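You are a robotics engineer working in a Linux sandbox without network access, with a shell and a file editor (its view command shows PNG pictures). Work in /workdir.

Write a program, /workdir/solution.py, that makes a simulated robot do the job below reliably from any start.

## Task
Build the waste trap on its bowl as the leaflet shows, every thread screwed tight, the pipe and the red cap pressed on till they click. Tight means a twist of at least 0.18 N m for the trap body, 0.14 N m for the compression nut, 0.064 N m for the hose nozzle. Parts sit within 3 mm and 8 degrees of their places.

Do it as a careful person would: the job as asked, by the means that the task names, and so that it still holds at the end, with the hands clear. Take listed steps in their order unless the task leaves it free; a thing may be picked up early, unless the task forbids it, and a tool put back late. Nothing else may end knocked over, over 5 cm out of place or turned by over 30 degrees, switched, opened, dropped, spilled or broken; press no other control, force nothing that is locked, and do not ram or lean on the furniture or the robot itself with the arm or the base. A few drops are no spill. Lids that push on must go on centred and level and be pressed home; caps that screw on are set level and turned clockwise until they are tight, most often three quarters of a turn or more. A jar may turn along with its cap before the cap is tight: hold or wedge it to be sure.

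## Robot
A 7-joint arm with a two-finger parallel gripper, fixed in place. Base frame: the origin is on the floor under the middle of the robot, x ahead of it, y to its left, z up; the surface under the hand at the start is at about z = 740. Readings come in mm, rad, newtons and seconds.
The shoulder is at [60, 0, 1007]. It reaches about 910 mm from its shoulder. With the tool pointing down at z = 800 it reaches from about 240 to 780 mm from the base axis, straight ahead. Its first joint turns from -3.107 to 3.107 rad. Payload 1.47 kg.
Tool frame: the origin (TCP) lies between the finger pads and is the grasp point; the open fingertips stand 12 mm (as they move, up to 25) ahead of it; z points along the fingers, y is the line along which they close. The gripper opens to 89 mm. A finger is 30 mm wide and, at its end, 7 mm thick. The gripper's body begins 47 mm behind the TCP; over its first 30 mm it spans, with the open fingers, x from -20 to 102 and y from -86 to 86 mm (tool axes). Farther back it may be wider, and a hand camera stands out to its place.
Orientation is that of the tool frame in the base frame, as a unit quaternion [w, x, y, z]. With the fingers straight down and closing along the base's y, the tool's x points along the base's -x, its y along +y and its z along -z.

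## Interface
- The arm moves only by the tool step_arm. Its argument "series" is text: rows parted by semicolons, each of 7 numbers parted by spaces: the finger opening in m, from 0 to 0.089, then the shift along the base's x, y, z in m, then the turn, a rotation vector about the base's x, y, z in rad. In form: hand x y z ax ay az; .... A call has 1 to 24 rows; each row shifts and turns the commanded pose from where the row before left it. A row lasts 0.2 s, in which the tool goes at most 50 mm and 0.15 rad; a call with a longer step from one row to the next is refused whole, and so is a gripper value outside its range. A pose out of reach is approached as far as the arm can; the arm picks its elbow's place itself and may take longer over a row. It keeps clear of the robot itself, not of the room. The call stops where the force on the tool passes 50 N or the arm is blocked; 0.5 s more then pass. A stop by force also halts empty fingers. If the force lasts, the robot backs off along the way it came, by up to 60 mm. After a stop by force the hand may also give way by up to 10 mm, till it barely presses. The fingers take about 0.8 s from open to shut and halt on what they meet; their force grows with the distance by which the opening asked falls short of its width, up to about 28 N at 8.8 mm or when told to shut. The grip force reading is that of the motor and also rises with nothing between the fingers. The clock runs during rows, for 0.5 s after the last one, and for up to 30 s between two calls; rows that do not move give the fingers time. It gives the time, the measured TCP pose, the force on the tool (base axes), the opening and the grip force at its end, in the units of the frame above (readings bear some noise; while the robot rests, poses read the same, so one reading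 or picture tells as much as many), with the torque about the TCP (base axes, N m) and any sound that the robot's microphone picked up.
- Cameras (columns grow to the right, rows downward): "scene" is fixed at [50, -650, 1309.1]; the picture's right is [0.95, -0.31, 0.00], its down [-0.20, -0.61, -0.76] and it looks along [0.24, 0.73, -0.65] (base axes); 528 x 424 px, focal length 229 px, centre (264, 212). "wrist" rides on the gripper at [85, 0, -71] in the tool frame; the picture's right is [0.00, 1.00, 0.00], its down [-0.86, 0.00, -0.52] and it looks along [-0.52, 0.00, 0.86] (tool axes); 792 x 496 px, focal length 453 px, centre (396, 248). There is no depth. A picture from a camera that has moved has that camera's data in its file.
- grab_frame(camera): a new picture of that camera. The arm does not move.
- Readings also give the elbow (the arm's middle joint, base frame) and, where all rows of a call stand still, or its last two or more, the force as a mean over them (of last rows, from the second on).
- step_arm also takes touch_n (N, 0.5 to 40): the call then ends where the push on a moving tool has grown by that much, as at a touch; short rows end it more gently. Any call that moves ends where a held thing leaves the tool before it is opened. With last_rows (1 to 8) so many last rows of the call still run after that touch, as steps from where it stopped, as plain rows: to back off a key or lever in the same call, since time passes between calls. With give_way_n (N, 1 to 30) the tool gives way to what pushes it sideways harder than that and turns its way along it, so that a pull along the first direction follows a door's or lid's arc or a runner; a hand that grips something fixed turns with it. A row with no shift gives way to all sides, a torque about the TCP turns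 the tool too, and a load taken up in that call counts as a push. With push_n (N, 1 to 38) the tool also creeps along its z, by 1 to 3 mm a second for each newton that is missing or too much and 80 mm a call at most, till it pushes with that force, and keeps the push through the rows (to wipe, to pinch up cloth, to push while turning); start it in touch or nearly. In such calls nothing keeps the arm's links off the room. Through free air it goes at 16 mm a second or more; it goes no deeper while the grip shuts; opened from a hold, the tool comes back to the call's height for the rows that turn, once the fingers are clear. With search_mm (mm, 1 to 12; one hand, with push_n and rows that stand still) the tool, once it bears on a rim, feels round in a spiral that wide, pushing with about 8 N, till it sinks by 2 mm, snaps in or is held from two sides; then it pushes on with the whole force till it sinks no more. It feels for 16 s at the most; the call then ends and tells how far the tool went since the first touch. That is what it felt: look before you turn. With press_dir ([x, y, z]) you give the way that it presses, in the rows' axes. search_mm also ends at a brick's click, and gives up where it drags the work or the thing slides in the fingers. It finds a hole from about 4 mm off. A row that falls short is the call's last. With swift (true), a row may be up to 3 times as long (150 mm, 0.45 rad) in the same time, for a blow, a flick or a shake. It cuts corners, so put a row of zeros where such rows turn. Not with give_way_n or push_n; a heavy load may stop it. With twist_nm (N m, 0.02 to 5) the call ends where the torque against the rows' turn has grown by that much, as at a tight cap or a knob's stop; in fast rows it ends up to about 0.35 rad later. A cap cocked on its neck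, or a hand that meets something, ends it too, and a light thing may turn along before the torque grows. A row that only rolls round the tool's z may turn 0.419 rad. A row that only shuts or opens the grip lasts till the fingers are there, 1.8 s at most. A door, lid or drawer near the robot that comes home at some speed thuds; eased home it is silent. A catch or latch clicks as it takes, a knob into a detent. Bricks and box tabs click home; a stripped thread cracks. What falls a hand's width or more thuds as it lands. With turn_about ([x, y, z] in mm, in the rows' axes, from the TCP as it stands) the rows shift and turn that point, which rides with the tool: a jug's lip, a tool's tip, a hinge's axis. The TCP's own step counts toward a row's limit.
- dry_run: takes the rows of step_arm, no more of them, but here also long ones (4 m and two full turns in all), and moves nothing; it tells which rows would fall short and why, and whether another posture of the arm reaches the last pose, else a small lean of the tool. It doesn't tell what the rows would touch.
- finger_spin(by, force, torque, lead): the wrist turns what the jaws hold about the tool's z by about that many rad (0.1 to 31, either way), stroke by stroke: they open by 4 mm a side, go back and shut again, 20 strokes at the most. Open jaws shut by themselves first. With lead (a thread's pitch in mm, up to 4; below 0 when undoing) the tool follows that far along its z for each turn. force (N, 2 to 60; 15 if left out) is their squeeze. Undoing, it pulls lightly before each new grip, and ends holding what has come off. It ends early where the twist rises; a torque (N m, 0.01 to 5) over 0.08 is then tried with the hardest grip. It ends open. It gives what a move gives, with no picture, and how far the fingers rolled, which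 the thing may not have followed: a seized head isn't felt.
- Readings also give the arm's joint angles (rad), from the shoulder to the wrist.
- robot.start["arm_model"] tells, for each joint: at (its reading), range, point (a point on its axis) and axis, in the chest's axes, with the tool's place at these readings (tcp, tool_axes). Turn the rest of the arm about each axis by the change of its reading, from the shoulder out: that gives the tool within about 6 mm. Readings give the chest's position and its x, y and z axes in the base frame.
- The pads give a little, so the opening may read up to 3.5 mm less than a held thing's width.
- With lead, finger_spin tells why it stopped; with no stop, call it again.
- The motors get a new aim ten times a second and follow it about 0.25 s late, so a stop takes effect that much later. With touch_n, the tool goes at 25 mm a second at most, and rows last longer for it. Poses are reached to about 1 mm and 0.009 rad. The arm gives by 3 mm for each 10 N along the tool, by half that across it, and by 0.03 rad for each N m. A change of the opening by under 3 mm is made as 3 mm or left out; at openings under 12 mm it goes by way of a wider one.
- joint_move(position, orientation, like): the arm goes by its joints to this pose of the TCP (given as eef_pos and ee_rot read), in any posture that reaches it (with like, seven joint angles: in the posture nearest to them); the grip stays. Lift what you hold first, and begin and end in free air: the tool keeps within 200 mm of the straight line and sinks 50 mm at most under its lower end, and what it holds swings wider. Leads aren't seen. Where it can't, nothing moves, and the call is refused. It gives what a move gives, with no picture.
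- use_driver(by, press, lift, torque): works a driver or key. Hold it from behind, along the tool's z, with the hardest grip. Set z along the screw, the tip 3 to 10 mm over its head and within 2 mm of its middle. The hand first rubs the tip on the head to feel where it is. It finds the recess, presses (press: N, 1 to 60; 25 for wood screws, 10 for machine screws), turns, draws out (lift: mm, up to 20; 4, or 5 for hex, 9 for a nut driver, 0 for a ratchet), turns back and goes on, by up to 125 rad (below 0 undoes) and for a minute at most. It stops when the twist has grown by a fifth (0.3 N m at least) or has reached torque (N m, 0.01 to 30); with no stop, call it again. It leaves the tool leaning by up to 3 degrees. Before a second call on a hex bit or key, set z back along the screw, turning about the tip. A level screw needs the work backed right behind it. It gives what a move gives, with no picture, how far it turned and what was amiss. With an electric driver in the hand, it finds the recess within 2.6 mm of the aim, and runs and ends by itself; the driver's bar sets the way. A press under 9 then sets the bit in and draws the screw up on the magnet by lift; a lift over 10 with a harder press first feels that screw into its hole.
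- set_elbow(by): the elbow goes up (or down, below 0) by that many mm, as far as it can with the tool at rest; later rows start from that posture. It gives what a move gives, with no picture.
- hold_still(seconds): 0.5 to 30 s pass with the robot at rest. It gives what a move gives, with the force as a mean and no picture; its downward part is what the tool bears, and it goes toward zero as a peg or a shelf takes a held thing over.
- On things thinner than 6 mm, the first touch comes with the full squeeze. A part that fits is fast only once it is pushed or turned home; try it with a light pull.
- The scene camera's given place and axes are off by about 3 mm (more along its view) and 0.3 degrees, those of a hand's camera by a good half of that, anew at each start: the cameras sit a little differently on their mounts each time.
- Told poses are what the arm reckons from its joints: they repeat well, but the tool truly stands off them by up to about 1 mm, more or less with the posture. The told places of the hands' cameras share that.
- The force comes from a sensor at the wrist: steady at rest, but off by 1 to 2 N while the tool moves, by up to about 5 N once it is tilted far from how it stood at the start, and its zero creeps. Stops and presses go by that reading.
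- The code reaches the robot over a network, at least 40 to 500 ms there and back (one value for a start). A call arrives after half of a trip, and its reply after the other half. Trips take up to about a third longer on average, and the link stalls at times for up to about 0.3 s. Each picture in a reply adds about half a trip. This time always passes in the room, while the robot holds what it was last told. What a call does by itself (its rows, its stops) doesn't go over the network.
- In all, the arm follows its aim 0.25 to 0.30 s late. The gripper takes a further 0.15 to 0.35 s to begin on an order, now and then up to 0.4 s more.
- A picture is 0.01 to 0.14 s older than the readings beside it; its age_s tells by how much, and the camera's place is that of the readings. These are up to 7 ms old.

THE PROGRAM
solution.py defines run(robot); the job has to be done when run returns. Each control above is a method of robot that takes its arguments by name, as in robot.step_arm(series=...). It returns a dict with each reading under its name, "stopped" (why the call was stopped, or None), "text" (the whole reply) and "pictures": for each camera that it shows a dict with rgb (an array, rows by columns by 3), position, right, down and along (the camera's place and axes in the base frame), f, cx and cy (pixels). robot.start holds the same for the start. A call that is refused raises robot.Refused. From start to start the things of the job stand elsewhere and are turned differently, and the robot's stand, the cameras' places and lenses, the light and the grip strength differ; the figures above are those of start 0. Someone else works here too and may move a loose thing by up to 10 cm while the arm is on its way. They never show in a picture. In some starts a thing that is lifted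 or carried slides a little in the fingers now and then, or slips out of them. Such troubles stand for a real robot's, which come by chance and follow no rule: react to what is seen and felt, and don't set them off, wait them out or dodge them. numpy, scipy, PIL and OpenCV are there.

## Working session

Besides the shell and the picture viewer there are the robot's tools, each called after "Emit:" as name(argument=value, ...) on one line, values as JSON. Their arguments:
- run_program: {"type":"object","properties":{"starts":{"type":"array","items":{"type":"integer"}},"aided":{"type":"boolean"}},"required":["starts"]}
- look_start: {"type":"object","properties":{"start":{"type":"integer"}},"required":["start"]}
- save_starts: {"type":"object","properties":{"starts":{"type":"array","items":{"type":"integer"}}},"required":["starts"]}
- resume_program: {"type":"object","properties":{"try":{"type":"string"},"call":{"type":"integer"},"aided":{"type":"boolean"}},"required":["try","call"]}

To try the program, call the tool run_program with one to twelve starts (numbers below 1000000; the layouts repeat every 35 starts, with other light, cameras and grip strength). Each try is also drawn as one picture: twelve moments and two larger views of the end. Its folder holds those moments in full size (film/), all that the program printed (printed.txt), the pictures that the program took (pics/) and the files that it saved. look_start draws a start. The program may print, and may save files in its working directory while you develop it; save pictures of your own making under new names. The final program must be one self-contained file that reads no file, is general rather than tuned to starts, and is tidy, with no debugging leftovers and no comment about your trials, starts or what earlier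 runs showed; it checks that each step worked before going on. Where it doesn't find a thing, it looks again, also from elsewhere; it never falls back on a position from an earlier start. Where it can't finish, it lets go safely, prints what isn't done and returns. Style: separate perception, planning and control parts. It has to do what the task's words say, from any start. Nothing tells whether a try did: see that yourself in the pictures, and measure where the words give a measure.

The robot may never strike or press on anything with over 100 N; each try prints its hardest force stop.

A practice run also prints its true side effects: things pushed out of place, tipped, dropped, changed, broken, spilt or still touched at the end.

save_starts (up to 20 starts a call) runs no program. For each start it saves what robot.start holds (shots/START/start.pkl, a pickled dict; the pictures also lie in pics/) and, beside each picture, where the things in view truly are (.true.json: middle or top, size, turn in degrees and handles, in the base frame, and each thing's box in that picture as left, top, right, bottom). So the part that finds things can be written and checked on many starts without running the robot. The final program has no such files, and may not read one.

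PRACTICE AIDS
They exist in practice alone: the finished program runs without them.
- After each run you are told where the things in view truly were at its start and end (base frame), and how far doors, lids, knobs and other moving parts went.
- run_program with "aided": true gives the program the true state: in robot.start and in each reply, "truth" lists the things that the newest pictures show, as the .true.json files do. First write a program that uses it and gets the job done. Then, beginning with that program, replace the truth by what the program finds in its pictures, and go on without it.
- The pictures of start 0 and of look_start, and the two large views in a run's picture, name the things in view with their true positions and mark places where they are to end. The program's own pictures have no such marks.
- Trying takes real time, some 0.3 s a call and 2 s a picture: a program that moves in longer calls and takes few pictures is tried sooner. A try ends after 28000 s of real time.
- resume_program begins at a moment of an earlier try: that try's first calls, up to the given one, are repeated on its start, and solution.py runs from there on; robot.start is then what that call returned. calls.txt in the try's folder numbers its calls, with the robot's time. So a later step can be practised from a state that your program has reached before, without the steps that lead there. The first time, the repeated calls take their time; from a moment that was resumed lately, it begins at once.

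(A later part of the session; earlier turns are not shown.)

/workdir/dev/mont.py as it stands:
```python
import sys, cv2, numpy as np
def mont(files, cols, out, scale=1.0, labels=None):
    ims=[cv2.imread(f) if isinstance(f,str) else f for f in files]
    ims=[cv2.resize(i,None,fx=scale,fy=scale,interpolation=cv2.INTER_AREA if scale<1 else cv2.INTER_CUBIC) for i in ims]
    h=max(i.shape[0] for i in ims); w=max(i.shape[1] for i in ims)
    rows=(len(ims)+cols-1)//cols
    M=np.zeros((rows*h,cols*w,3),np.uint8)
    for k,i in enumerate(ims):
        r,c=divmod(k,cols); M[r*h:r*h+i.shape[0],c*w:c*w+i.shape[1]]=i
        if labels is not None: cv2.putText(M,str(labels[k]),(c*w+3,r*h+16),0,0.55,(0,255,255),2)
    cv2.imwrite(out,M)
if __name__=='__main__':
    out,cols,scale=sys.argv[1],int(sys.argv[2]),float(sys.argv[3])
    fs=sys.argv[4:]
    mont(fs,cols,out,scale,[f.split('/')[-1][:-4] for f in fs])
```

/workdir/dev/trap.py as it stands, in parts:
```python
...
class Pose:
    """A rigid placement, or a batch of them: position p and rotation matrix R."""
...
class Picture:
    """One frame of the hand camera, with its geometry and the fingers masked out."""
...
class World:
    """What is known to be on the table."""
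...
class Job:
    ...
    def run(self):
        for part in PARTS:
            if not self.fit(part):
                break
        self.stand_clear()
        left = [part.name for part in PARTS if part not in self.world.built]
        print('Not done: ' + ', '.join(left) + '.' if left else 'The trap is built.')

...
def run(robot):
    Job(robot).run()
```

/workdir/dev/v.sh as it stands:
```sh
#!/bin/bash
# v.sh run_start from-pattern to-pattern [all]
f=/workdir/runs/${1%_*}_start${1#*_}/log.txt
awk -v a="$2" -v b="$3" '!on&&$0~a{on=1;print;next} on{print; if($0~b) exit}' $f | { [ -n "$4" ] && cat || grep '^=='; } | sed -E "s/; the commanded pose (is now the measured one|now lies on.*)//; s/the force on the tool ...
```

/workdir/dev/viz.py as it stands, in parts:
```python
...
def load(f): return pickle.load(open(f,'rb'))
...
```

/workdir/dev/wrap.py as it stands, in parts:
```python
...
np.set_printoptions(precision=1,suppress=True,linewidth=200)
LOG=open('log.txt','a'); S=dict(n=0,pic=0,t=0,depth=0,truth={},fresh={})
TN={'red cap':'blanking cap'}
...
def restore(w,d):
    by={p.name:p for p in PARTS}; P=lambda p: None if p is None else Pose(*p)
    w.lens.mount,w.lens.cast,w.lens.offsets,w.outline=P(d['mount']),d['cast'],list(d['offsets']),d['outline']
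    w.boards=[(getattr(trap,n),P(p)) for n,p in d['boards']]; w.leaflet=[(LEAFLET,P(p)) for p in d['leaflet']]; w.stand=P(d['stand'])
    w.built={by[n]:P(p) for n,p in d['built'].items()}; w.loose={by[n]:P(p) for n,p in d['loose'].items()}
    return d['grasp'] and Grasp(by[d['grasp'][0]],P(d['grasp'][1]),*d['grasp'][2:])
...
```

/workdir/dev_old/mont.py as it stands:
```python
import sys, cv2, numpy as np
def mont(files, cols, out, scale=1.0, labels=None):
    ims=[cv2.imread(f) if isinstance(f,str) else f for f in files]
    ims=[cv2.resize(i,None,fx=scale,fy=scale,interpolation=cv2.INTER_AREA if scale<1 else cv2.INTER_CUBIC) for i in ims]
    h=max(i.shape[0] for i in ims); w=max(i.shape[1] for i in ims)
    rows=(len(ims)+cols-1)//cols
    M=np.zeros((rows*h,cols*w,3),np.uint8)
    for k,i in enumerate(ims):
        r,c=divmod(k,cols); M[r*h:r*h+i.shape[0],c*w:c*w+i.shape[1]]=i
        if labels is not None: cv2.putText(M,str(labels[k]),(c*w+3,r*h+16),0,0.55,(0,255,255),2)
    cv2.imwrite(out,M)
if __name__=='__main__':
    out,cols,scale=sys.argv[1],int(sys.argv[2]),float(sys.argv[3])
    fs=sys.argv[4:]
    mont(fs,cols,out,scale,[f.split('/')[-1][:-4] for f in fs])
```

```bash
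cd /workdir; W=170 dev/v.sh 030_2 "transfer.red" "RESULT" 1 | tail -12; echo;  W=170 dev/v.sh 030_3 "transfer.hose" "RESULT" 1 | tail -22; echo; W=170 dev/v.sh 030_19 "transfer.hose" "RESULT"; echo;  W=170 dev/v.sh 030_18 "transfer.hose" "RESULT"; grep -n "joint_move" runs/030_start1/calls.txt | sed -n 12,16p | cut -c1-260
```

```text
#86 step_3 p=[621.2 418.3 778.4] tl=60.6 j7=-1.14 F=[0.1 0.3 -0.1] w=37.6/38 ff=0.0 
#87 step_8 tn5 p=[628.4 436.6 768.6] tl=60.6 j7=-1.14 F=[0.2 0. -0.2] w=37.6/38 ff=0.0 
#88 step_1 p=[628.5 436.5 768.6] tl=60.6 j7=-1.14 F=[0.2 0. -0.1] w=23.5/0 ff=27.6 
= close_on(G(w24/38 <[-5.4 0. 19.2] t60.0 y22.6>) <[634.1 449.8 754.5] t179.0 y56.4>) -> None 
#89 step_8 p=[628.3 436.7 799. ] tl=60.6 j7=-1.10 F=[0.4 -0.5 0.1] w=23.5/0 ff=28.2 
#90 step_1 p=[628. 436.6 808.5] tl=60.5 j7=-1.09 F=[0. 0. -0.2] w=23.5/0 ff=28.1 
#91 step_1 p=[628.1 436.7 808.4] tl=60.6 j7=-1.09 F=[-0. 0. -0.1] w=23.5/0 ff=27.8 
= read_hold(red cap <[-5.2 -0.1 19.5] t59.9 y22.2> <[628.1 436.7 808.4] t119.4 y69.5> pic22) -> <[-9.7 -0. 21.7] t53.8 y21.3> true@0:[633.0, 451.0, 786.0] t180 y5.0 z[780
= put_down(<[256.6 444.9 751.6] t90.0 y-10.0>) #92 t=145
#93 joint p=[628. 436.7 1011.9] tl=60.4 j7=-0.85 F=[-0.1 -0.2 0. ] w=23.5/0 ff=27.9 
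= put_down SETBACK the arm was stopped on its way (it found no way there; nothing moved)
= RESULT red cap FAIL the arm was stopped on its way (it found no way there; nothing moved)

#113 step_1 p=[229.2 452.4 908.5] tl=8.9 j7=1.16 F=[0.2 0.2 0.5] w=42.5/43 ff=0.0 
#114 joint p=[206.5 429.9 799.9] tl=58.0 j7=3.07 F=[-0.7 0. 0. ] w=42.5/43 ff=0.0 
#115 step_1 p=[206.5 429.8 799.8] tl=58.0 j7=3.07 F=[-0.8 -0. -0. ] w=42.5/43 ff=0.0 
= recheck(hose nozzle pic26) -> <[208.7 486. 757.6] t105.0 y16.5> mid[212.5 470. 753.1] true@0:[213.0, 470.0, 752.0] t105 y18.0 z[731.0, 774.0]
#117 step_3 p=[206.2 454.1 785.9] tl=56.9 j7=3.03 F=[-0.8 0.1 0.2] w=42.5/43 ff=0.0 
#118 step_8 tn5 p=[206.3 472.7 774. ] tl=56.9 j7=3.00 F=[-0.8 -0.2 -0.2] w=42.5/43 ff=0.0 
#119 step_1 p=[206.8 472.6 774.3] tl=56.9 j7=3.00 F=[-0.9 -0.2 0.1] w=28.9/0 ff=27.8 
= close_on(G(w29/43 <[-7. 0. 20.1] t130.0 y108.1>) <[208.7 486. 757.6] t105.0 y16.5>) -> None 
#120 step_8 p=[206.5 472.4 804.2] tl=56.9 j7=3.07 F=[-1.1 0. -0.5] w=28.9/0 ff=27.6 
#121 step_1 p=[206.5 472.8 814.2] tl=56.8 j7=3.06 F=[-1.2 -0.6 -0.4] w=28.9/0 ff=27.7 
#122 step_1 p=[206.7 473.2 814.1] tl=56.9 j7=3.06 F=[-0.6 -0.3 0. ] w=28.9/0 ff=28.5 
= read_hold(hose nozzle <[-6.9 -0.3 20.4] t130.1 y108.2> <[206.7 473.2 814.1] t123.1 y119.3> pic27) -> <[-6.6 -0.2 19.2] t130.9 y108.2> true@0:[213.0, 470.0, 792.0] t105 
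#124 step_2 p=[206.1 472.9 864.1] tl=56.7 j7=3.05 F=[-0.7 0.2 -0.2] w=28.9/0 ff=27.9 
#125 step_5 p=[217.4 514. 864.1] tl=56.9 j7=2.59 F=[-1.1 0. -0.4] w=28.9/0 ff=27.5 
#126 step_6 p=[205.5 472.5 813.3] tl=56.8 j7=2.62 F=[-0.8 0. 0. ] w=28.9/0 ff=27.5 
#127 step_1 p=[206.1 472.3 813.8] tl=56.8 j7=2.63 F=[-0.7 -0.1 -0.2] w=28.9/0 ff=27.6 
= read_hold(hose nozzle <[-6.6 -0.2 19.2] t130.9 y108.2> <[206.1 472.3 813.8] t123.2 y119.4> pic28) -> <[-8.2 0.4 21.7] t133.5 y111.2> true@0:[213.0, 470.0, 793.0] t105 y
= FETCHED hose nozzle G(w29/43 <[-8.2 0.4 21.7] t133.5 y111.2>) <[209. 486.2 795.4] t101.7 y15.7> true@0:[213.0, 470.0, 793.0] t105 y17.0 z[771.0, 814.0]
= put_down(<[217.4 492.3 754.3] t90.0 y-9.8>) #128 t=247
#129 joint p=[205.7 472.3 954.8] tl=56.6 j7=2.86 F=[-0.6 -0.2 -0.3] w=28.9/0 ff=28.0 
= put_down SETBACK the arm was stopped on its way (it found no way there; nothing moved)
= RESULT hose nozzle FAIL the arm was stopped on its way (it found no way there; nothing moved)

= transfer(hose nozzle <[576.7 -295.7 758.3] t103.1 y30.0>) -> T(G(w29/43 <[-0.1 0. 24.2] t110.0 y-71.2>) rest None) 
= locate(hose nozzle) #71 t=123
= search(hose nozzle [pic19 pic20]) -> S(<[577.4 -295.8 758.8] t103.5 y32.3> o0.97 s0.54 m1.26) mid[583.9 -311. 754.9] true@0:[584.0, -310.0, 753.0] t104 y10.0 z[729.0, 7
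= locate -> <[577.4 -295.8 758.8] t103.5 y32.3> 
= transfer(hose nozzle <[577.4 -295.8 758.8] t103.5 y32.3>) -> T(G(w29/43 <[-0.1 0. 24.2] t110.0 y-68.3>) rest None) 
= pick(G(w29/43 <[-0.1 0. 24.2] t110.0 y-68.3>)) #82 t=136
= recheck(hose nozzle pic21) -> <[578.1 -296.6 758.7] t103.8 y32.5> mid[584.6 -311.8 754.6] true@0:[584.0, -310.0, 753.0] t104 y10.0 z[729.0, 776.0]
= close_on(G(w29/43 <[-0.1 0. 24.2] t110.0 y-68.3>) <[578.1 -296.6 758.7] t103.8 y32.5>) -> None 
= read_hold(hose nozzle <[0.4 0.4 24.6] t110.1 y-68.3> <[578.1 -310.8 818. ] t143.0 y-60.8> pic22) -> <[0.7 0.3 24.8] t109.8 y-68.3> true@0:[584.0, -310.0, 792.0] t104 y9
= read_hold(hose nozzle <[0.7 0.3 24.8] t109.8 y-68.3> <[577.5 -312.6 818.2] t142.9 y-60.8> pic23) -> <[0.6 0.4 25. ] t109.7 y-68.2> true@0:[584.0, -312.0, 792.0] t104 y9
= FETCHED hose nozzle G(w29/43 <[0.6 0.4 25. ] t109.7 y-68.2>) <[577.7 -298.1 797.8] t104.2 y32.6> true@0:[584.0, -312.0, 792.0] t104 y9.0 z[768.0, 816.0]
= put_down(<[449.3 -364.5 754.1] t90.0 y-170.1>) #98 t=157
= put_down SETBACK the arm was stopped on its way (it found no way there; nothing moved)
= RESULT hose nozzle FAIL the arm was stopped on its way (it found no way there; nothing moved)

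= transfer(hose nozzle <[651.1 -21.4 757.6] t103.8 y84.8>) -> T(G(w29/43 <[-6.4 0. 14.8] t80.0 y-110.0>) rest <[607.9 -88. 754.3] t90.0 y-70.0>) 
= locate(hose nozzle) #73 t=131
= search(hose nozzle [pic19 pic20]) -> S(<[650.9 -20.8 757.1] t103.3 y77.4> o0.95 s0.57 m1.25) mid[664.9 -29.7 753.2] true@0:[665.0, -31.0, 753.0] t104 y-109.0 z[729.0, 7
= locate -> <[650.9 -20.8 757.1] t103.3 y77.4> 
= transfer(hose nozzle <[650.9 -20.8 757.1] t103.3 y77.4>) -> T(G(w29/43 <[-6.4 -0. 14.8] t80.0 y-105.1>) rest <[607.9 -88. 754.3] t90.0 y-70.0>) 
= pick(G(w29/43 <[-6.4 -0. 14.8] t80.0 y-105.1>)) #84 t=144
= recheck(hose nozzle pic21) -> <[651.5 -21.5 757.9] t102.9 y77.1> mid[665.6 -30.3 754.1] true@0:[665.0, -31.0, 753.0] t104 y-109.0 z[729.0, 776.0]
= close_on(G(w29/43 <[-6.4 -0. 14.8] t80.0 y-105.1>) <[651.5 -21.5 757.9] t102.9 y77.1>) -> None 
= read_hold(hose nozzle <[-7.1 -0.1 14.7] t80.1 y-105.0> <[657.6 -25.6 812.4] t177.0 y-32.0> pic22) -> <[-6.6 -0.1 14.2] t79.8 y-105.4> true@0:[665.0, -31.0, 793.0] t104 
= put_down(<[607.9 -88. 754.3] t90.0 y-70.0>) #97 t=164
= read_hold(hose nozzle <[-6.6 -0.1 14.2] t79.8 y-105.4> <[604.4 -89.2 809.1] t169.9 y-159.7> pic23) -> <[-6.6 -0.1 12.6] t76.8 y-109.7> true@0:[593.0, -94.0, 793.0] t93 
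= set_down(<[607.9 -88. 754.3] t90.0 y-70.0>) -> None 
= locate(hose nozzle) #107 t=179
= search(hose nozzle [pic24 pic25]) -> S(<[603.3 -89.7 756.8] t104.3 y-46.5> o0.97 s0.54 m1.21) mid[587.8 -95.4 752.6] true@0:[588.0, -96.0, 753.0] t104 y123.0 z[729.0, 7
= locate -> <[603.3 -89.7 756.8] t104.3 y-46.5> 
= transfer(hose nozzle <[603.3 -89.7 756.8] t104.3 y-46.5>) -> T(G(w29/43 <[-6.3 0. 22.4] t140.0 y161.1>) rest None) 
= pick(G(w29/43 <[-6.3 0. 22.4] t140.0 y161.1>)) #116 t=192
= pick SETBACK there is no clear way
= RESULT hose nozzle FAIL there is no clear way
35:35 67.7 s joint_move
36:36 69.3 s joint_move
39:39 73.8 s joint_move
43:43 81.1 s joint_move
44:44 82.7 s joint_move
```

View /workdir/runs/030_start1/film.png

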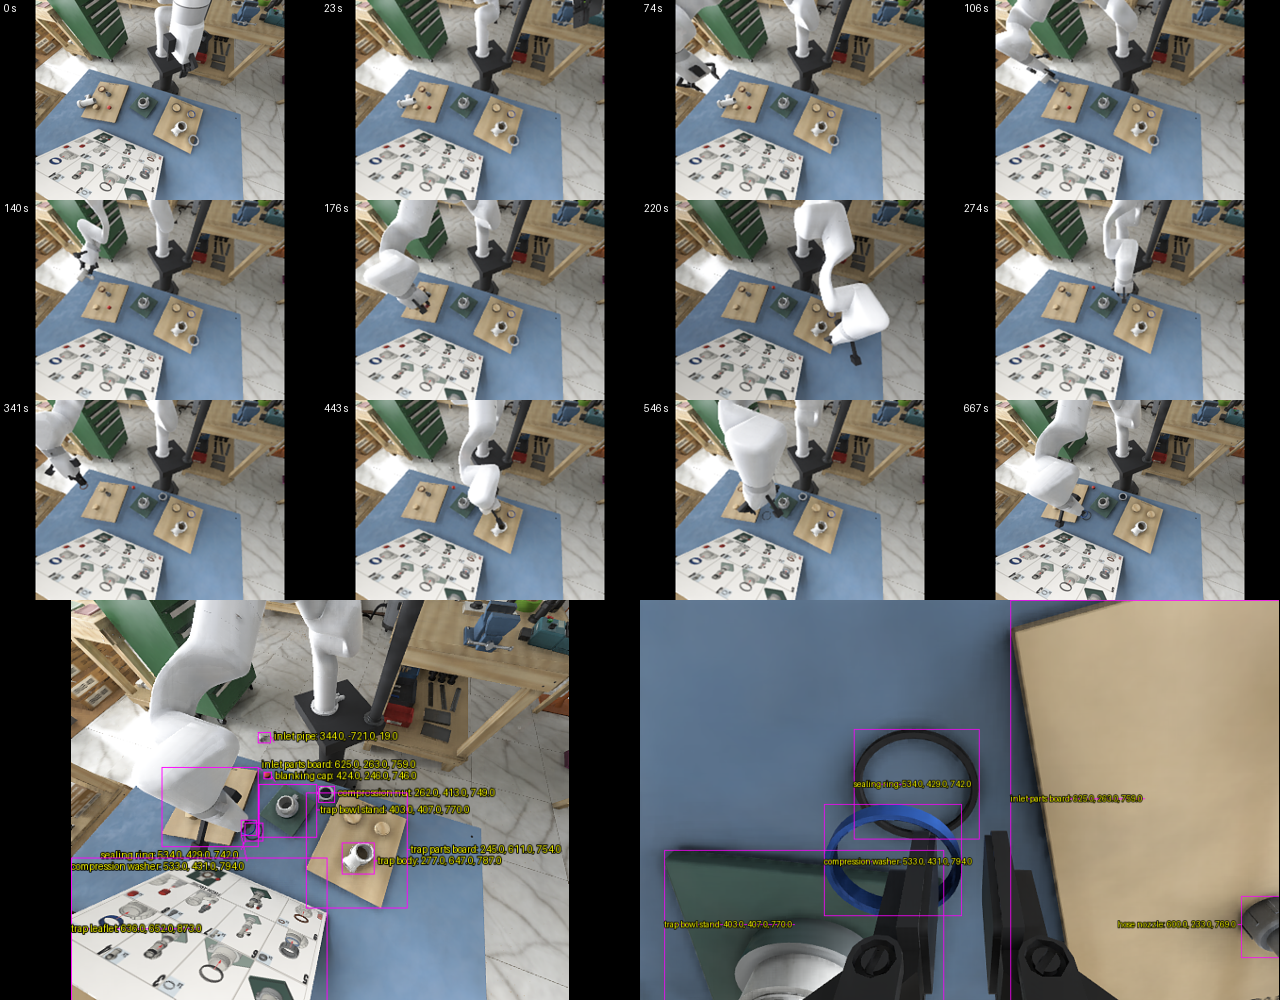

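```bash
cd /workdir; cat > dev/pk.py <<'E'
import pickle,cv2,numpy as np,sys,glob
sys.path.insert(0,'/workdir/dev')
from mont import mont
def path(run,k): a,b=run.split('_'); return f'/workdir/runs/{a}_start{b}/p{k:03d}.pk'
def raw(run,k): return pickle.load(open(path(run,k),'rb'))
def img(run,k): return cv2.imdecode(raw(run,k)['png'],1)
def picture(run,k,world=None):
    import trap,wrap as dev
    d=raw(run,k); w=world or trap.World()
    g=None if world else dev.restore(w,d['state'])
    d['rgb']=cv2.imdecode(d['png'],1); p=trap.Picture(d,w.lens,trap.Pose(*d['tool']),d['w']); p.rgb=d['rgb']; p.truth=d['truth']; p.grasp=g
    return p,w
if __name__=='__main__':
    crop=None; args=sys.argv[3:]
    if args[0].startswith('c'): crop=list(map(int,args[0][1:].split(','))); args=args[1:]
    ims=[img(a.split(':')[0],int(a.split(':')[1]))[:,:,::-1] for a in args]
    if crop: ims=[i[crop[1]:crop[3],crop[0]:crop[2]] for i in ims]
    mont([np.ascontiguousarray(i) for i in ims],int(sys.argv[1]),'/workdir/out/m.png',float(sys.argv[2]),args)
E
sed -i "s#^LOG=open('log.txt','a')#LOG=open('log.txt' if 'start' in os.getcwd() else os.devnull,'a')#" dev/wrap.py
W=150 dev/v.sh 030_2 "HELD flat" "RESULT flat washer 0" 1 | head -24; W=150 dev/v.sh 030_18 "HELD flat washer None" "RESULT sealing" 1 | head -22 | tail -16; grep -E "read_hold.flat|recheck.flat" runs/030_start2/log.txt | grep -o "pic[0-9]*"; ls runs/030_start{1,27,18,2}/p*.pk | awk -F/ '{a[$2]=$3} END{for(k in a)print k,a[k]}'
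```

```text
= HELD flat washer 20 onpeg True w 11.7 11.7 true@0:[580.0, 177.0, 807.0] t2 y-39.0 z[804.0, 809.0]
#262 step_5 p=[593.4 154.3 793.6] tl=22.2 j7=-0.54 F=[0.1 0.1 -0.1] w=11.7/7 ff=17.5 
#263 step_7 tn1.5 p=[593.4 154. 790. ] tl=22.2 j7=-0.54 F=[0.2 0. 0.2] w=11.7/7 ff=17.4 ['row 6: touch']
#264 step_1 p=[593.5 153.8 790.1] tl=22.2 j7=-0.54 F=[0.2 -0.3 0. ] w=17.6/18 ff=0.0 
#265 step_3 p=[595.7 149.8 800.9] tl=22.2 j7=-0.54 F=[-0.5 0. 0. ] w=17.6/18 ff=0.0 
#266 step_2 p=[603. 138.1 836. ] tl=22.2 j7=-0.53 F=[0. -0.2 -0.3] w=17.6/18 ff=0.0 
= RESULT flat washer 20 ok
= locate(flat washer) #266 t=388
#267 step_1 p=[602.6 138.6 836.6] tl=22.2 j7=-0.53 F=[0.2 -0.2 -0.3] w=88.9/89 ff=0.2 
#268 joint p=[603.4 139.3 951.6] tl=22.1 j7=-0.45 F=[0.1 -0.1 -0.1] w=88.9/89 ff=0.0 
#269 joint p=[628.5 192.6 934.1] tl=10.8 j7=0.01 F=[0. -0.2 -0.2] w=88.9/89 ff=0.0 
#270 joint p=[628.3 193.1 917.9] tl=11.1 j7=0.02 F=[0.1 0.1 -0.1] w=88.9/89 ff=0.1 
#271 step_1 p=[628.1 192.8 917.5] tl=10.9 j7=0.02 F=[0.1 -0. -0.3] w=88.9/89 ff=0.1 
#273 joint p=[628.5 192.9 934.2] tl=10.9 j7=0.01 F=[0.3 0.2 -0.3] w=88.9/89 ff=0.0 
#274 joint p=[557.5 191.4 939.9] tl=8.9 j7=-1.16 F=[0.2 -0.2 -0.3] w=88.9/89 ff=0.1 
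#275 joint p=[557.5 191.5 922.6] tl=8.9 j7=-1.15 F=[0.2 0.3 0.1] w=88.9/89 ff=0.2 
#276 step_1 p=[557.5 191.6 922.7] tl=9.0 j7=-1.15 F=[0.1 0.3 0.1] w=88.9/89 ff=0.1 
= search(flat washer [pic52 pic53]) -> S(<[477.5 285.4 780.4] t51.8 y1.5> o0.54 s0.28 m0.52) mid[476. 285.8 781.6] true@0:[506.0, 193.0, 899.0] t31 y2
#278 joint p=[557.4 191.6 940.3] tl=9.0 j7=-1.16 F=[-0.2 -0.1 -0.1] w=88.9/89 ff=0.0 
#279 joint p=[517.5 314.7 934. ] tl=10.7 j7=0.01 F=[0.2 0. -0.4] w=88.9/89 ff=0.1 
#280 joint p=[517.5 314.4 929.7] tl=10.8 j7=0.01 F=[0. 0.2 -0.2] w=88.9/89 ff=0.0 
#281 step_1 p=[517.6 314.5 930.1] tl=10.7 j7=0.01 F=[0.1 0.2 -0.3] w=88.9/89 ff=0.0 
#283 joint p=[517.6 314.5 934.3] tl=10.7 j7=0.01 F=[0.2 0.2 -0.4] w=88.9/89 ff=0.1 
#284 joint p=[449.8 293.3 940.1] tl=9.2 j7=-1.16 F=[0.3 0.2 0. ] w=88.9/89 ff=0.1 
= read_hold(flat washer <[0.5 -17.5 25. ] t179.3 y45.0> <[219.6 355.5 804.6] t179.5 y100.1> pic50) -> <[-0.2 -17.4 25. ] t179.7 y45.0> true@0:[203.0, 
#274 step_4 p=[219.9 355.3 774. ] tl=0.5 j7=-0.58 F=[-0.2 -0.2 -0.1] w=11.1/7 ff=12.4 
#275 step_14 tn2 p=[219.3 355.4 765.5] tl=0.5 j7=-0.58 F=[-0.1 0.2 -0.2] w=11.1/7 ff=12.0 ['row 10: touch']
#276 step_1 p=[219.5 355.4 765.6] tl=0.5 j7=-0.58 F=[-0.1 0. -0.1] w=18.1/18 ff=0.0 
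#277 step_4 p=[219.1 356.2 777.8] tl=0.4 j7=-0.58 F=[-0.4 -0.4 -0.5] w=17.8/18 ff=0.1 
#278 step_2 p=[219.2 355.9 816.3] tl=0.2 j7=-0.59 F=[-0.6 -0.4 -0.3] w=17.8/18 ff=0.1 
= set_down(<[202.5 352.3 740. ] t0.0 y55.0>) -> None 
= RESULT flat washer None ok
= locate(sealing ring) #278 t=417
#279 step_1 p=[219.1 355.9 815.6] tl=0.2 j7=-0.59 F=[-0.3 -0.1 -0.4] w=88.8/89 ff=0.1 
#280 joint p=[219. 355.6 932.1] tl=0.1 j7=-0.61 F=[-0.4 0.1 -0.8] w=88.8/89 ff=0.0 
#281 joint p=[142.2 521.9 935.7] tl=11.1 j7=0.01 F=[-0.2 -0.1 -0.6] w=88.8/89 ff=0.0 
#282 joint p=[141.5 522.4 916.1] tl=11.1 j7=0.01 F=[-0.3 0.1 0. ] w=88.8/89 ff=0.0 
#283 step_1 p=[141.6 522.5 916.3] tl=11.1 j7=0.01 F=[-0.3 0.1 -0.1] w=88.8/89 ff=0.0 
#285 joint p=[141.7 522.8 935.4] tl=10.9 j7=0.01 F=[-0.5 0.1 -0.2] w=88.8/89 ff=0.2 
#286 joint p=[110.5 458.5 940.4] tl=9.3 j7=-1.16 F=[-0.6 -0.2 -0.5] w=88.8/89 ff=0.1 
pic49
pic50
pic51
030_start27 p094.pk
030_start18 p089.pk
030_start1 p088.pk
030_start2 p081.pk
```

```bash
cd /workdir; python3 dev/pk.py 3 0.55 030_2:51 030_2:52 030_2:53 030_18:50 030_18:51 030_1:88; grep -E "search.sealing" runs/030_start18/log.txt | head -2 | cut -c1-100; python3 - <<'E'
import sys; sys.path.insert(0,'dev')
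import pk
for r,k,n in (('030_2',51,'flat washer'),('030_2',52,'flat washer'),('030_2',53,'flat washer'),('030_18',50,'flat washer'),('030_18',51,'flat washer'),('030_1',88,'compression washer')):
    d=pk.raw(r,k); t=d['truth'][n]; import numpy as np
    print(r,k,d['w'],((np.array(t['centre'])-d['tool'][0])@d['tool'][1]).round(1),t['tilt'],d['fresh'][n])
E
```

```text
==   search(sealing ring [pic1 pic2 pic3 pic4 ..]) -> S(<[133.9 472.9 766. ] t0.0 y-0.9> o0.87 s0.65
==   search(sealing ring [pic53 pic54]) -> S(<[133.3 472.5 765.7] t0.0 y-1.5> o0.89 s0.60 m1.48) mid
030_2 51 11.7 [ -0.9 -16.6  28.7] 2 51
030_2 52 88.9 [ -0.5 -55.2  15.9] 25 52
030_2 53 88.9 [ -0.3 -54.5  15.6] 31 53
030_18 50 11.1 [ -0.3 -16.9  23.7] 1 50
030_18 51 88.8 [ -0.3 -55.9  10.7] 11 51
030_1 88 8.5 [  0.3 -18.2  24.8] 1 88
```

View /workdir/out/m.png

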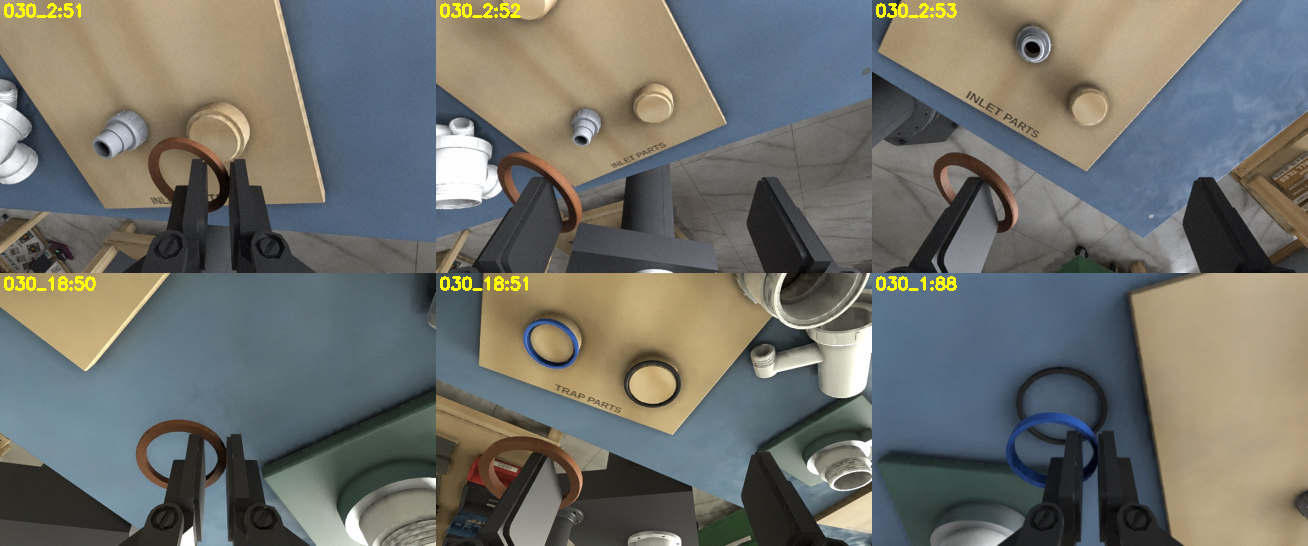

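```bash
cd /workdir; grep -l -i "flat" runs/0[12]*/solution.py | tr '\n' ' '; echo; grep -n -i -A14 "flat" runs/023_start14/solution.py | cut -c1-220 | head -50; grep -n -i -A28 "flat" runs/023_start14/log.txt | cut -c1-150 | grep -v "^--" | tail -50
```

```text
runs/015_start12/solution.py runs/015_start14/solution.py runs/015_start7/solution.py runs/015_start8/solution.py runs/021_start12/solution.py runs/022_start14/solution.py 
```

```bash
cd /workdir; grep -n -i -A12 "flat" runs/022_start14/solution.py | cut -c1-240 | head -34; tail -32 runs/022_start14/log.txt | cut -c1-170; echo; grep -n -i "flat" runs/015_start12/solution.py | cut -c1-240
```

```text
17:    n='flat washer'; hold=pick(a,n,FLAT_WASHER,4,1,45.8,cmd=42); hold,B=put(a,n,FLAT_WASHER,hold,'inlet pipe',PIPE,[0,0,90],facing(a,hold,90))
18-    down(a,n,hold,B,12,3,'f2'); leave(a,n,46,'f3')
#26 over t=173.8 p=[299.8 326.6 908.2] dp=[-0.68 -0.55 -0.51] dR=[-0.04 -0.11 -0.3 ] F=[-0.1 -0.4 -0.3] T=[0.04, -0.01, 0.02] w=55.5 ff=27.4 
#27 over t=174.7 p=[299.8 326.9 908.5] dp=[-0.68 -0.25 -0.21] dR=[-0.04 -0.11 -0.3 ] F=[ 0.   -0.11  0.01] T=[0.01, 0.0, 0.01] w=55.5 ff=27.8 
    q [ 0.37 -0.15  0.56  2.36  0.1   0.93 -2.69] plan [ 0.94 -0.13 -0.    2.36  0.    0.93 -2.62]
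== hold [ 1.58 -0.6  25.46] was [-0.   -0.55 25.71] tilt 1.7 0.3
== target [300.34 325.4  789.57] 163.9 0.55 [300.5  326.42 790.  ] 164.0
#29 go t=176.5 p=[300.7 326.2 891.4] dp=[-0.56 -0.3  -0.65] dR=[-0.06 -0.31  0.  ] F=[ 0.1 -0.4  0.4] T=[0.04, 0.03, 0.02] w=55.5 ff=27.7 
#30 still t=177.4 p=[300.8 326.5 891.6] dp=[-0.46  0.   -0.45] dR=[ 0.05 -0.29  0.  ] F=[ 0.1  -0.29  0.14] T=[0.05, 0.01, 0.01] w=55.5 ff=28.0 
#31 by t=179.5 p=[301.1 326.6 883.1] dp=[-0.16  0.1   7.05] dR=[ 0.05 -0.29 -0.11] F=[0.3 0.1 0.5] T=[0.03, 0.06, 0.01] w=55.5 ff=26.9 ["stopped in row 7: the force on th
== down compression nut [ 0.11  0.3  68.04] [0.3 0.1 0.5] ["stopped in row 7: the force on the tool changed by as much as was asked; the commanded pose now lies on the ro
#33 turn t=184.7 p=[301.  326.8 880.7] dp=[-0.1   0.2   0.23] dR=[0.06 0.03 0.16] F=[ 0.4 -0.1  0.1] T=[0.03, 0.04, -0.01] w=55.5 ff=27.6 
== turn 308.0 [301.  326.8 880.7] [ 0.4 -0.1  0.1] [0.03, 0.04, -0.01] [] ([301.0, 326.0, 864.0], -35.0, 0, [855.0, 873.0])
#35 grip65.6 t=186.2 p=[301.  326.9 880.6] dp=[-0.1   0.3   0.13] dR=[-0.48  0.22  0.16] F=[ 0.23 -0.28  0.26] T=[0.07, 0.04, 0.01] w=65.7 ff=0.1 
#36  t=189.7 p=[300.9 326.4 881.1] dp=[-0.2  -0.2   0.63] dR=[-0.15  0.3   0.03] F=[ 0.1 -0.4  0. ] T=[0.04, 0.02, 0.02] w=65.7 ff=0.0 
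#37 grip0 t=191.7 p=[300.9 326.5 881.4] dp=[-0.2  -0.1   0.93] dR=[-0.15  0.3   0.03] F=[-0.02  0.07  0.11] T=[-0.02, 0.01, 0.01] w=56.7 ff=28.0 
#38 turn t=196.8 p=[300.8 326.5 878.5] dp=[-0.3  -0.1   0.65] dR=[-0.28  0.02  0.09] F=[-0.5 -0.3  0.4] T=[0.06, 0.02, -0.01] w=56.7 ff=27.7 
== turn 616.0 [300.8 326.5 878.5] [-0.5 -0.3  0.4] [0.06, 0.02, -0.01] [] ([301.0, 326.0, 862.0], 9.0, 0, [853.0, 871.0])
#40 grip65.6 t=198.2 p=[300.8 326.5 878.6] dp=[-0.3  -0.1   0.75] dR=[-0.35  0.11  0.09] F=[-0.29 -0.22  0.2 ] T=[-0.01, -0.05, 0.01] w=66.0 ff=0.1 
#41  t=201.5 p=[300.8 326.1 879.4] dp=[-0.3  -0.5   1.55] dR=[0.01 0.14 0.2 ] F=[ 0.  -0.3  0.1] T=[0.04, 0.01, 0.01] w=66.0 ff=0.0 
#42 grip0 t=203.3 p=[300.8 326.6 879.7] dp=[-0.3   0.    1.85] dR=[0.01 0.14 0.19] F=[-0.59 -0.26  1.8 ] T=[0.04, 0.03, 0.01] w=56.7 ff=27.6 
#43 turn t=208.1 p=[300.9 326.5 876.9] dp=[-0.2  -0.1   1.56] dR=[-0.11  0.03  0.09] F=[0.4 0.3 0. ] T=[0.03, -0.01, 0.03] w=56.7 ff=27.2 
== turn 909.0 [300.9 326.5 876.9] [0.4 0.3 0. ] [0.03, -0.01, 0.03] [] ([301.0, 326.0, 859.0], 69.0, 0, [850.0, 868.0])
#45 grip65.6 t=209.6 p=[300.9 326.5 876.9] dp=[-0.2  -0.1   1.56] dR=[-0.11  0.03  0.09] F=[-0.06 -0.03  0.16] T=[0.01, -0.01, 0.01] w=66.0 ff=0.0 
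#46  t=212.8 p=[300.3 326.6 876.9] dp=[-0.8   0.    1.56] dR=[-0.07  0.14  0.52] F=[ 0.2 -0.3 -0.1] T=[0.04, 0.04, 0.0] w=66.0 ff=0.1 
#47 grip0 t=214.8 p=[300.7 326.6 877.1] dp=[-0.4   0.    1.76] dR=[-0.08  0.26  0.41] F=[ 0.06 -0.19  0.27] T=[-0.01, -0.01, 0.0] w=56.7 ff=27.2 
#48 turn t=221.7 p=[299.7 326.1 874.2] dp=[-1.4  -0.5   1.37] dR=[-0.45  0.38  0.58] F=[-4.  -0.9 -0.1] T=[-0.04, -0.05, 0.32] w=56.1 ff=25.0 
== turn 1203.0 [299.7 326.1 874.2] [-4.  -0.9 -0.1] [-0.04, -0.05, 0.32] [] ([300.0, 327.0, 858.0], -101.0, 0, [849.0, 867.0])
#50 grip65.6 t=223.3 p=[299.9 326.2 874.3] dp=[-1.2  -0.4   1.47] dR=[-0.38  0.28  0.58] F=[-0.31 -0.23 -0.08] T=[0.01, 0.0, 0.0] w=65.1 ff=0.1 
#51  t=226.8 p=[300.6 326.1 874.2] dp=[-0.5  -0.5   1.37] dR=[-0.09  0.07  0.39] F=[-0.2 -0.4  0.1] T=[0.05, -0.02, 0.0] w=65.1 ff=0.1 
#52 grip0 t=228.8 p=[300.2 327.3 874.8] dp=[-0.9   0.7   1.97] dR=[0.13 0.13 0.39] F=[-0.8   2.23  0.16] T=[0.04, 0.01, -0.04] w=56.1 ff=27.5 
#53 grip69 t=230.1 p=[300.7 325.7 874.9] dp=[-0.4  -0.9   2.07] dR=[0.13 0.13 0.39] F=[-0.39  0.99 -0.03] T=[0.0, -0.02, 0.0] w=69.1 ff=0.0 
#54 by t=231.0 p=[300.6 326.4 914.4] dp=[-0.5  -0.2   1.57] dR=[0.13 0.13 0.39] F=[-0.1 -0.2  0. ] T=[0.03, -0.01, 0.0] w=69.1 ff=0.1 
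== left compression nut ([300.0, 327.0, 858.0], -101.0, 0, [849.0, 867.0]) call 55

7:        B=guess(a,'trap bowl stand'); G=Pose(B.p+[0,0,dz],R(B))@hold.inverse(); a.over(G,z=0 if flat_distance(G.p,a.aim.p)<30 else 950)
```

```bash
cd /workdir; grep -n "flat" runs/021_start12/solution.py | cut -c1-240; grep -n -B14 -A4 "flat" runs/021_start12/log.txt | cut -c1-150 | tail -42; grep -n -E "w=4[0-9]" runs/01[345]_start*/log.txt | cut -c1-40,100-175 | awk 'NR%4==0' | head -30
```

```text
17:    n='flat washer'; hold=pick(a,n,FLAT_WASHER,4,1,45.8,cmd=42); hold,B=put(a,n,FLAT_WASHER,hold,'inlet pipe',PIPE,[0,0,90],facing(a,hold,90))
55-#48 still t=375.7 p=[318.4 406.3 957.5] dp=[-0.42 -0.1  -0.03] dR=[-0.12  0.04  0.51] F=[-0.41  0.11  0.48] T=[-0.05, -0.06, 0.01] w=23.5 ff=28.2 
56-#49 by t=378.4 p=[318.2 406.6 950.6] dp=[-0.62  0.2  13.07] dR=[-0.18  0.14  0.51] F=[-0.5 -0.5  0.6] T=[-0.03, -0.02, 0.0] w=23.5 ff=27.8 ["stoppe
57-== down blanking cap [-0.73  0.08 31.08] [-0.5 -0.5  0.6] ["stopped in row 10: the force on the tool changed by as much as was asked; the commanded
58-#51 by t=382.4 p=[318.4 406.3 943.6] dp=[ 0.2 -0.3 11. ] dR=[ 0.06 -0.1   0.  ] F=[-0.9 -0.8  1.6] T=[-0.04, -0.03, 0.0] w=23.5 ff=27.4 ["stopped i
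59-== down blanking cap [-0.48 -0.19 24.08] [-0.9 -0.8  1.6] ["stopped in row 14: the force on the tool changed by as much as was asked; the commanded
60-#53 by t=387.2 p=[319.7 411.  939.2] dp=[ 1.3  4.7 13.6] dR=[ 0.95 -0.52  0.  ] F=[-2.4  0.3 20.5] T=[-0.03, -0.02, 0.0] w=23.5 ff=27.6 
61-== down blanking cap [ 1.08  4.98 19.67] [-2.4  0.3 20.5] [] ([319.0, 411.0, 922.0], -121.0, 0, [916.0, 929.0])
62-#55 by t=392.0 p=[320.1 413.6 929.7] dp=[ 1.7  7.3 22.1] dR=[ 1.31 -0.71  0.26] F=[-4.4 -1.8 33.8] T=[-0.07, 0.12, 0.06] w=23.1 ff=27.3 
63-== down blanking cap [ 1.57  7.76 10.17] [-4.4 -1.8 33.8] [] ([320.0, 413.0, 922.0], -118.0, 1, [915.0, 929.0])
64-#57 grip36 t=395.0 p=[320.2 414.3 929.9] dp=[ 1.8  8.  22.3] dR=[ 1.31 -0.71  0.16] F=[-0.78  0.13  0.59] T=[-0.03, -0.08, -0.01] w=36.1 ff=0.0 
65-#58 by t=396.1 p=[318.4 406.  947. ] dp=[ 0.  -0.3 -0.6] dR=[-0.04 -0.16 -0.41] F=[-0.4  0.1  0.3] T=[-0.03, -0.05, -0.01] w=36.1 ff=0.1 
66-== left blanking cap ([319.0, 414.0, 923.0], -119.0, 0, [916.0, 929.0]) call 59
67-#60 over t=400.7 p=[544.2 102.1 814. ] dp=[ 0.2  0.1 -1. ] dR=[-0.01  0.11 -0.19] F=[-0.4  0.2  0.5] T=[-0.05, -0.06, 0.0] w=60.1 ff=0.0 
68-    q [ 0.13  0.3   0.08  2.13 -0.04  0.71  0.03] plan [ 0.21  0.3   0.    2.13  0.    0.71 -0.  ]
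69:== seen flat washer [543.92 102.16 764.95] -41.0 0.57 ([544.0, 102.0, 768.0], -41.0, 0, [766.0, 770.0])
70-#62 go t=402.6 p=[543.8 102.5 788.9] dp=[-0.12  0.34 -0.51] dR=[-0.01  0.11 -0.19] F=[-0.4  0.   0.3] T=[0.0, -0.04, 0.0] w=60.1 ff=0.1 
71-#63 still t=403.6 p=[543.8 102.5 789.1] dp=[-0.12  0.34 -0.31] dR=[-0.    0.   -0.19] F=[-0.44  0.08  0.36] T=[-0.01, -0.05, 0.0] w=60.1 ff=0.1 
72-#64 grip42 t=405.1 p=[543.9 102.5 789.1] dp=[-0.02  0.34 -0.31] dR=[-0.    0.   -0.19] F=[-0.49  0.11  0.44] T=[-0.03, -0.06, 0.0] w=46.0 ff=7.8 
73-== grip 46.0 [-0.49  0.11  0.44]
74-#65 by t=406.5 p=[544.2 102.9 819.1] dp=[ 0.28  0.74 -0.31] dR=[-0.    0.   -0.19] F=[-0.3  0.2  0. ] T=[-0.04, -0.04, 0.0] w=46.0 ff=8.2 
75-== hold [-0.12 -0.64 23.73] was [-0.05  0.34 24.15] tilt 0.4 0.47
76-#67 over t=412.6 p=[ 254.2  420.  1028.9] dp=[ 0.56  0.81 -1.1 ] dR=[-0.3   0.07 -0.26] F=[-0.5  0.   0.2] T=[0.0, -0.08, 0.0] w=46.0 ff=8.2 
77-#68 over t=414.0 p=[253.8 420.4 963.2] dp=[ 0.16  1.21 -0.53] dR=[-0.18  0.05 -0.37] F=[-0.6  0.   0.4] T=[-0.01, -0.08, 0.0] w=46.0 ff=8.5 
78-    q [ 0.58 -0.02  0.55  2.08  0.01  1.08 -1.57] plan [ 1.14 -0.03  0.    2.08 -0.    1.08 -1.57]
79-== hold [-1.6   0.79 23.97] was [-0.12 -0.64 23.73] tilt 0.5 0.58
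80-== target [253.41 419.1  830.07] -3.4 0.39 [253.56 418.71 830.  ] -4.0000000000000195
81-#70 go t=416.1 p=[252.2 420.2 947.2] dp=[ 0.58  0.96 -0.85] dR=[0.23 0.16 0.  ] F=[-0.8  0.1  0.6] T=[-0.02, -0.12, 0.0] w=46.0 ff=8.3 
82-#71 still t=417.2 p=[252.2 420.1 947.4] dp=[ 0.58  0.86 -0.65] dR=[0.23 0.16 0.  ] F=[-0.74  0.03  0.59] T=[0.0, -0.1, 0.0] w=46.0 ff=8.0 
83-#72 by t=419.0 p=[252.  420.  943.2] dp=[0.38 0.76 7.15] dR=[0.23 0.16 0.  ] F=[-0.7  0.1  1.1] T=[-0.01, -0.08, -0.01] w=46.0 ff=8.3 ["stopped in 
84:== down flat washer [ 0.18  1.18 89.15] [-0.7  0.1  1.1] ["stopped in row 6: the force on the tool changed by as much as was asked; the commanded p
85-#74 grip58 t=421.0 p=[252.  420.  943.1] dp=[ 0.   0.  -0.1] dR=[0. 0. 0.] F=[-0.61 -0.01  0.65] T=[0.01, -0.09, -0.01] w=58.3 ff=0.0 
86-#75 by t=422.0 p=[252.6 420.  983.5] dp=[0.6 0.  0.3] dR=[ 0.09 -0.14 -0.11] F=[-0.6  0.3  0.7] T=[-0.06, -0.09, -0.02] w=58.3 ff=0.1 
87:== left flat washer ([253.0, 419.0, 912.0], 104.0, 0, [910.0, 914.0]) call 76
runs/013_start14/log.txt:23:#22 still t= -0.08  0.06] F=[-0.04  0.14  0.06] T=[-0.02, -0.03, 0.0] w=49.9 ff=0.0 
runs/013_start14/log.txt:29:#28 still t= -0.08  0.06] F=[-0.02  0.13  0.11] T=[-0.01, -0.03, 0.0] w=44.0 ff=0.0 
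runs/014_start14/log.txt:18:#15 grip50 t.] F=[-0.01  0.04  0.03] T=[-0.02, -0.01, 0.0] w=49.9 ff=0.0 
runs/014_start14/log.txt:38:#31 grip50 t.] F=[-0.01  0.01  0.07] T=[0.04, 0.01, 0.0] w=49.9 ff=0.1 
runs/015_start12/log.txt:37:#31 by t=49..36 -0.36] F=[ 0.1  0.1 -0.5] T=[-0.02, 0.02, 0.01] w=49.5 ff=27.7 
runs/015_start12/log.txt:43:#37 turn t=511 -0.17] F=[-2.2 -9.4  7.6] T=[-0.04, 0.04, 0.04] w=49.5 ff=27.7 
runs/015_start12/log.txt:51:#45 turn t=6    0.02] F=[-4.3 -6.6  6.7] T=[-0.05, 0.03, 0.02] w=49.5 ff=27.4 
runs/015_start14/log.txt:33:#29 over t=4 0.19 -0.27] F=[-0.4  0.  -0.3] T=[-0.01, -0.07, 0.01] w=49.6 ff=27.6 
runs/015_start14/log.txt:41:#35 turn t=4 0.48] F=[ 0.3 -7.9  7.4] T=[0.02, 0.01, 0.04] w=49.6 ff=28.0 
runs/015_start14/log.txt:49:#43 turn t=522  0.2 ] F=[-7.3 -7.3  8.5] T=[-0.05, 0.04, 0.01] w=49.6 ff=27.6 
runs/015_start8/log.txt:31:#27 by t=34.619 -0.38] F=[-0.1  0.1 -0.4] T=[-0.02, -0.02, 0.0] w=49.6 ff=27.7 
runs/015_start8/log.txt:39:#33 by t=45.016 -0.25] F=[ 0.1  0.  -0.2] T=[0.01, -0.04, 0.03] w=49.3 ff=26.7 ["stopped 
runs/015_start8/log.txt:47:#41 turn t=512 -0.25] F=[-5.5 -4.1  6.7] T=[-0.19, 0.21, 0.0] w=49.3 ff=26.3 
```

```bash
cd /workdir; grep -n -i "compression washer" runs/01[6-9]*/solution.py runs/02[0-3]*/solution.py | cut -c1-260; for r in 017_start14 018_start12 019_start14 020_start12; do echo "-- $r"; grep -n -A9 "seen compression washer" runs/$r/log.txt | grep -E "seen|grip|by|hold" | sed -E 's/dp=.*F=/F=/; s/T=\[[^]]*\]//' | cut -c1-150 | head -8; done
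```

```text
runs/020_start12/solution.py:9:    n='compression washer'; hold=pick(a,n,BLUE_WASHER,7,2.5,45.3,cmd=41); hold,B=put(a,n,BLUE_WASHER,hold,'trap body',BODY,[0,0,70],facing(a,hold))
runs/021_start12/solution.py:6:        n='compression washer'; hold=pick(a,n,BLUE_WASHER,7,2.5,45.3,cmd=41); hold,B=put(a,n,BLUE_WASHER,hold,'trap body',BODY,[0,0,70],facing(a,hold))
runs/022_start14/solution.py:6:        n='compression washer'; hold=pick(a,n,BLUE_WASHER,7,2.5,45.3,cmd=41); hold,B=put(a,n,BLUE_WASHER,hold,'trap body',BODY,[0,0,70],facing(a,hold))
runs/023_start14/solution.py:7:        n='compression washer'
-- 017_start14
-- 018_start12
-- 019_start14
-- 020_start12
3:== seen compression washer [-14. 664. 766.] -59.0 0.0 ([-14.0, 664.0, 769.0], -59.0, 0, [766.0, 773.0])
7-#7 grip41 t=162.0 p=[-14.3 662.9 790.9] F=[-0.12  0.06  0.23]  w=42.5 ff=4.4 
8-== grip 42.5 [-0.12  0.06  0.23]
9-#8 by t=163.5 p=[-14.8 663.1 820.6] F=[ 0.  -0.1  0.1]  w=40.7 ff=0.0 ['stopped in row 3: the held thing left the tool; the commanded pose is now th
10-== hold [ 1.25 -0.13 24.25] was [ 0.96  0.38 24.9 ] tilt 1.7 0.08
```

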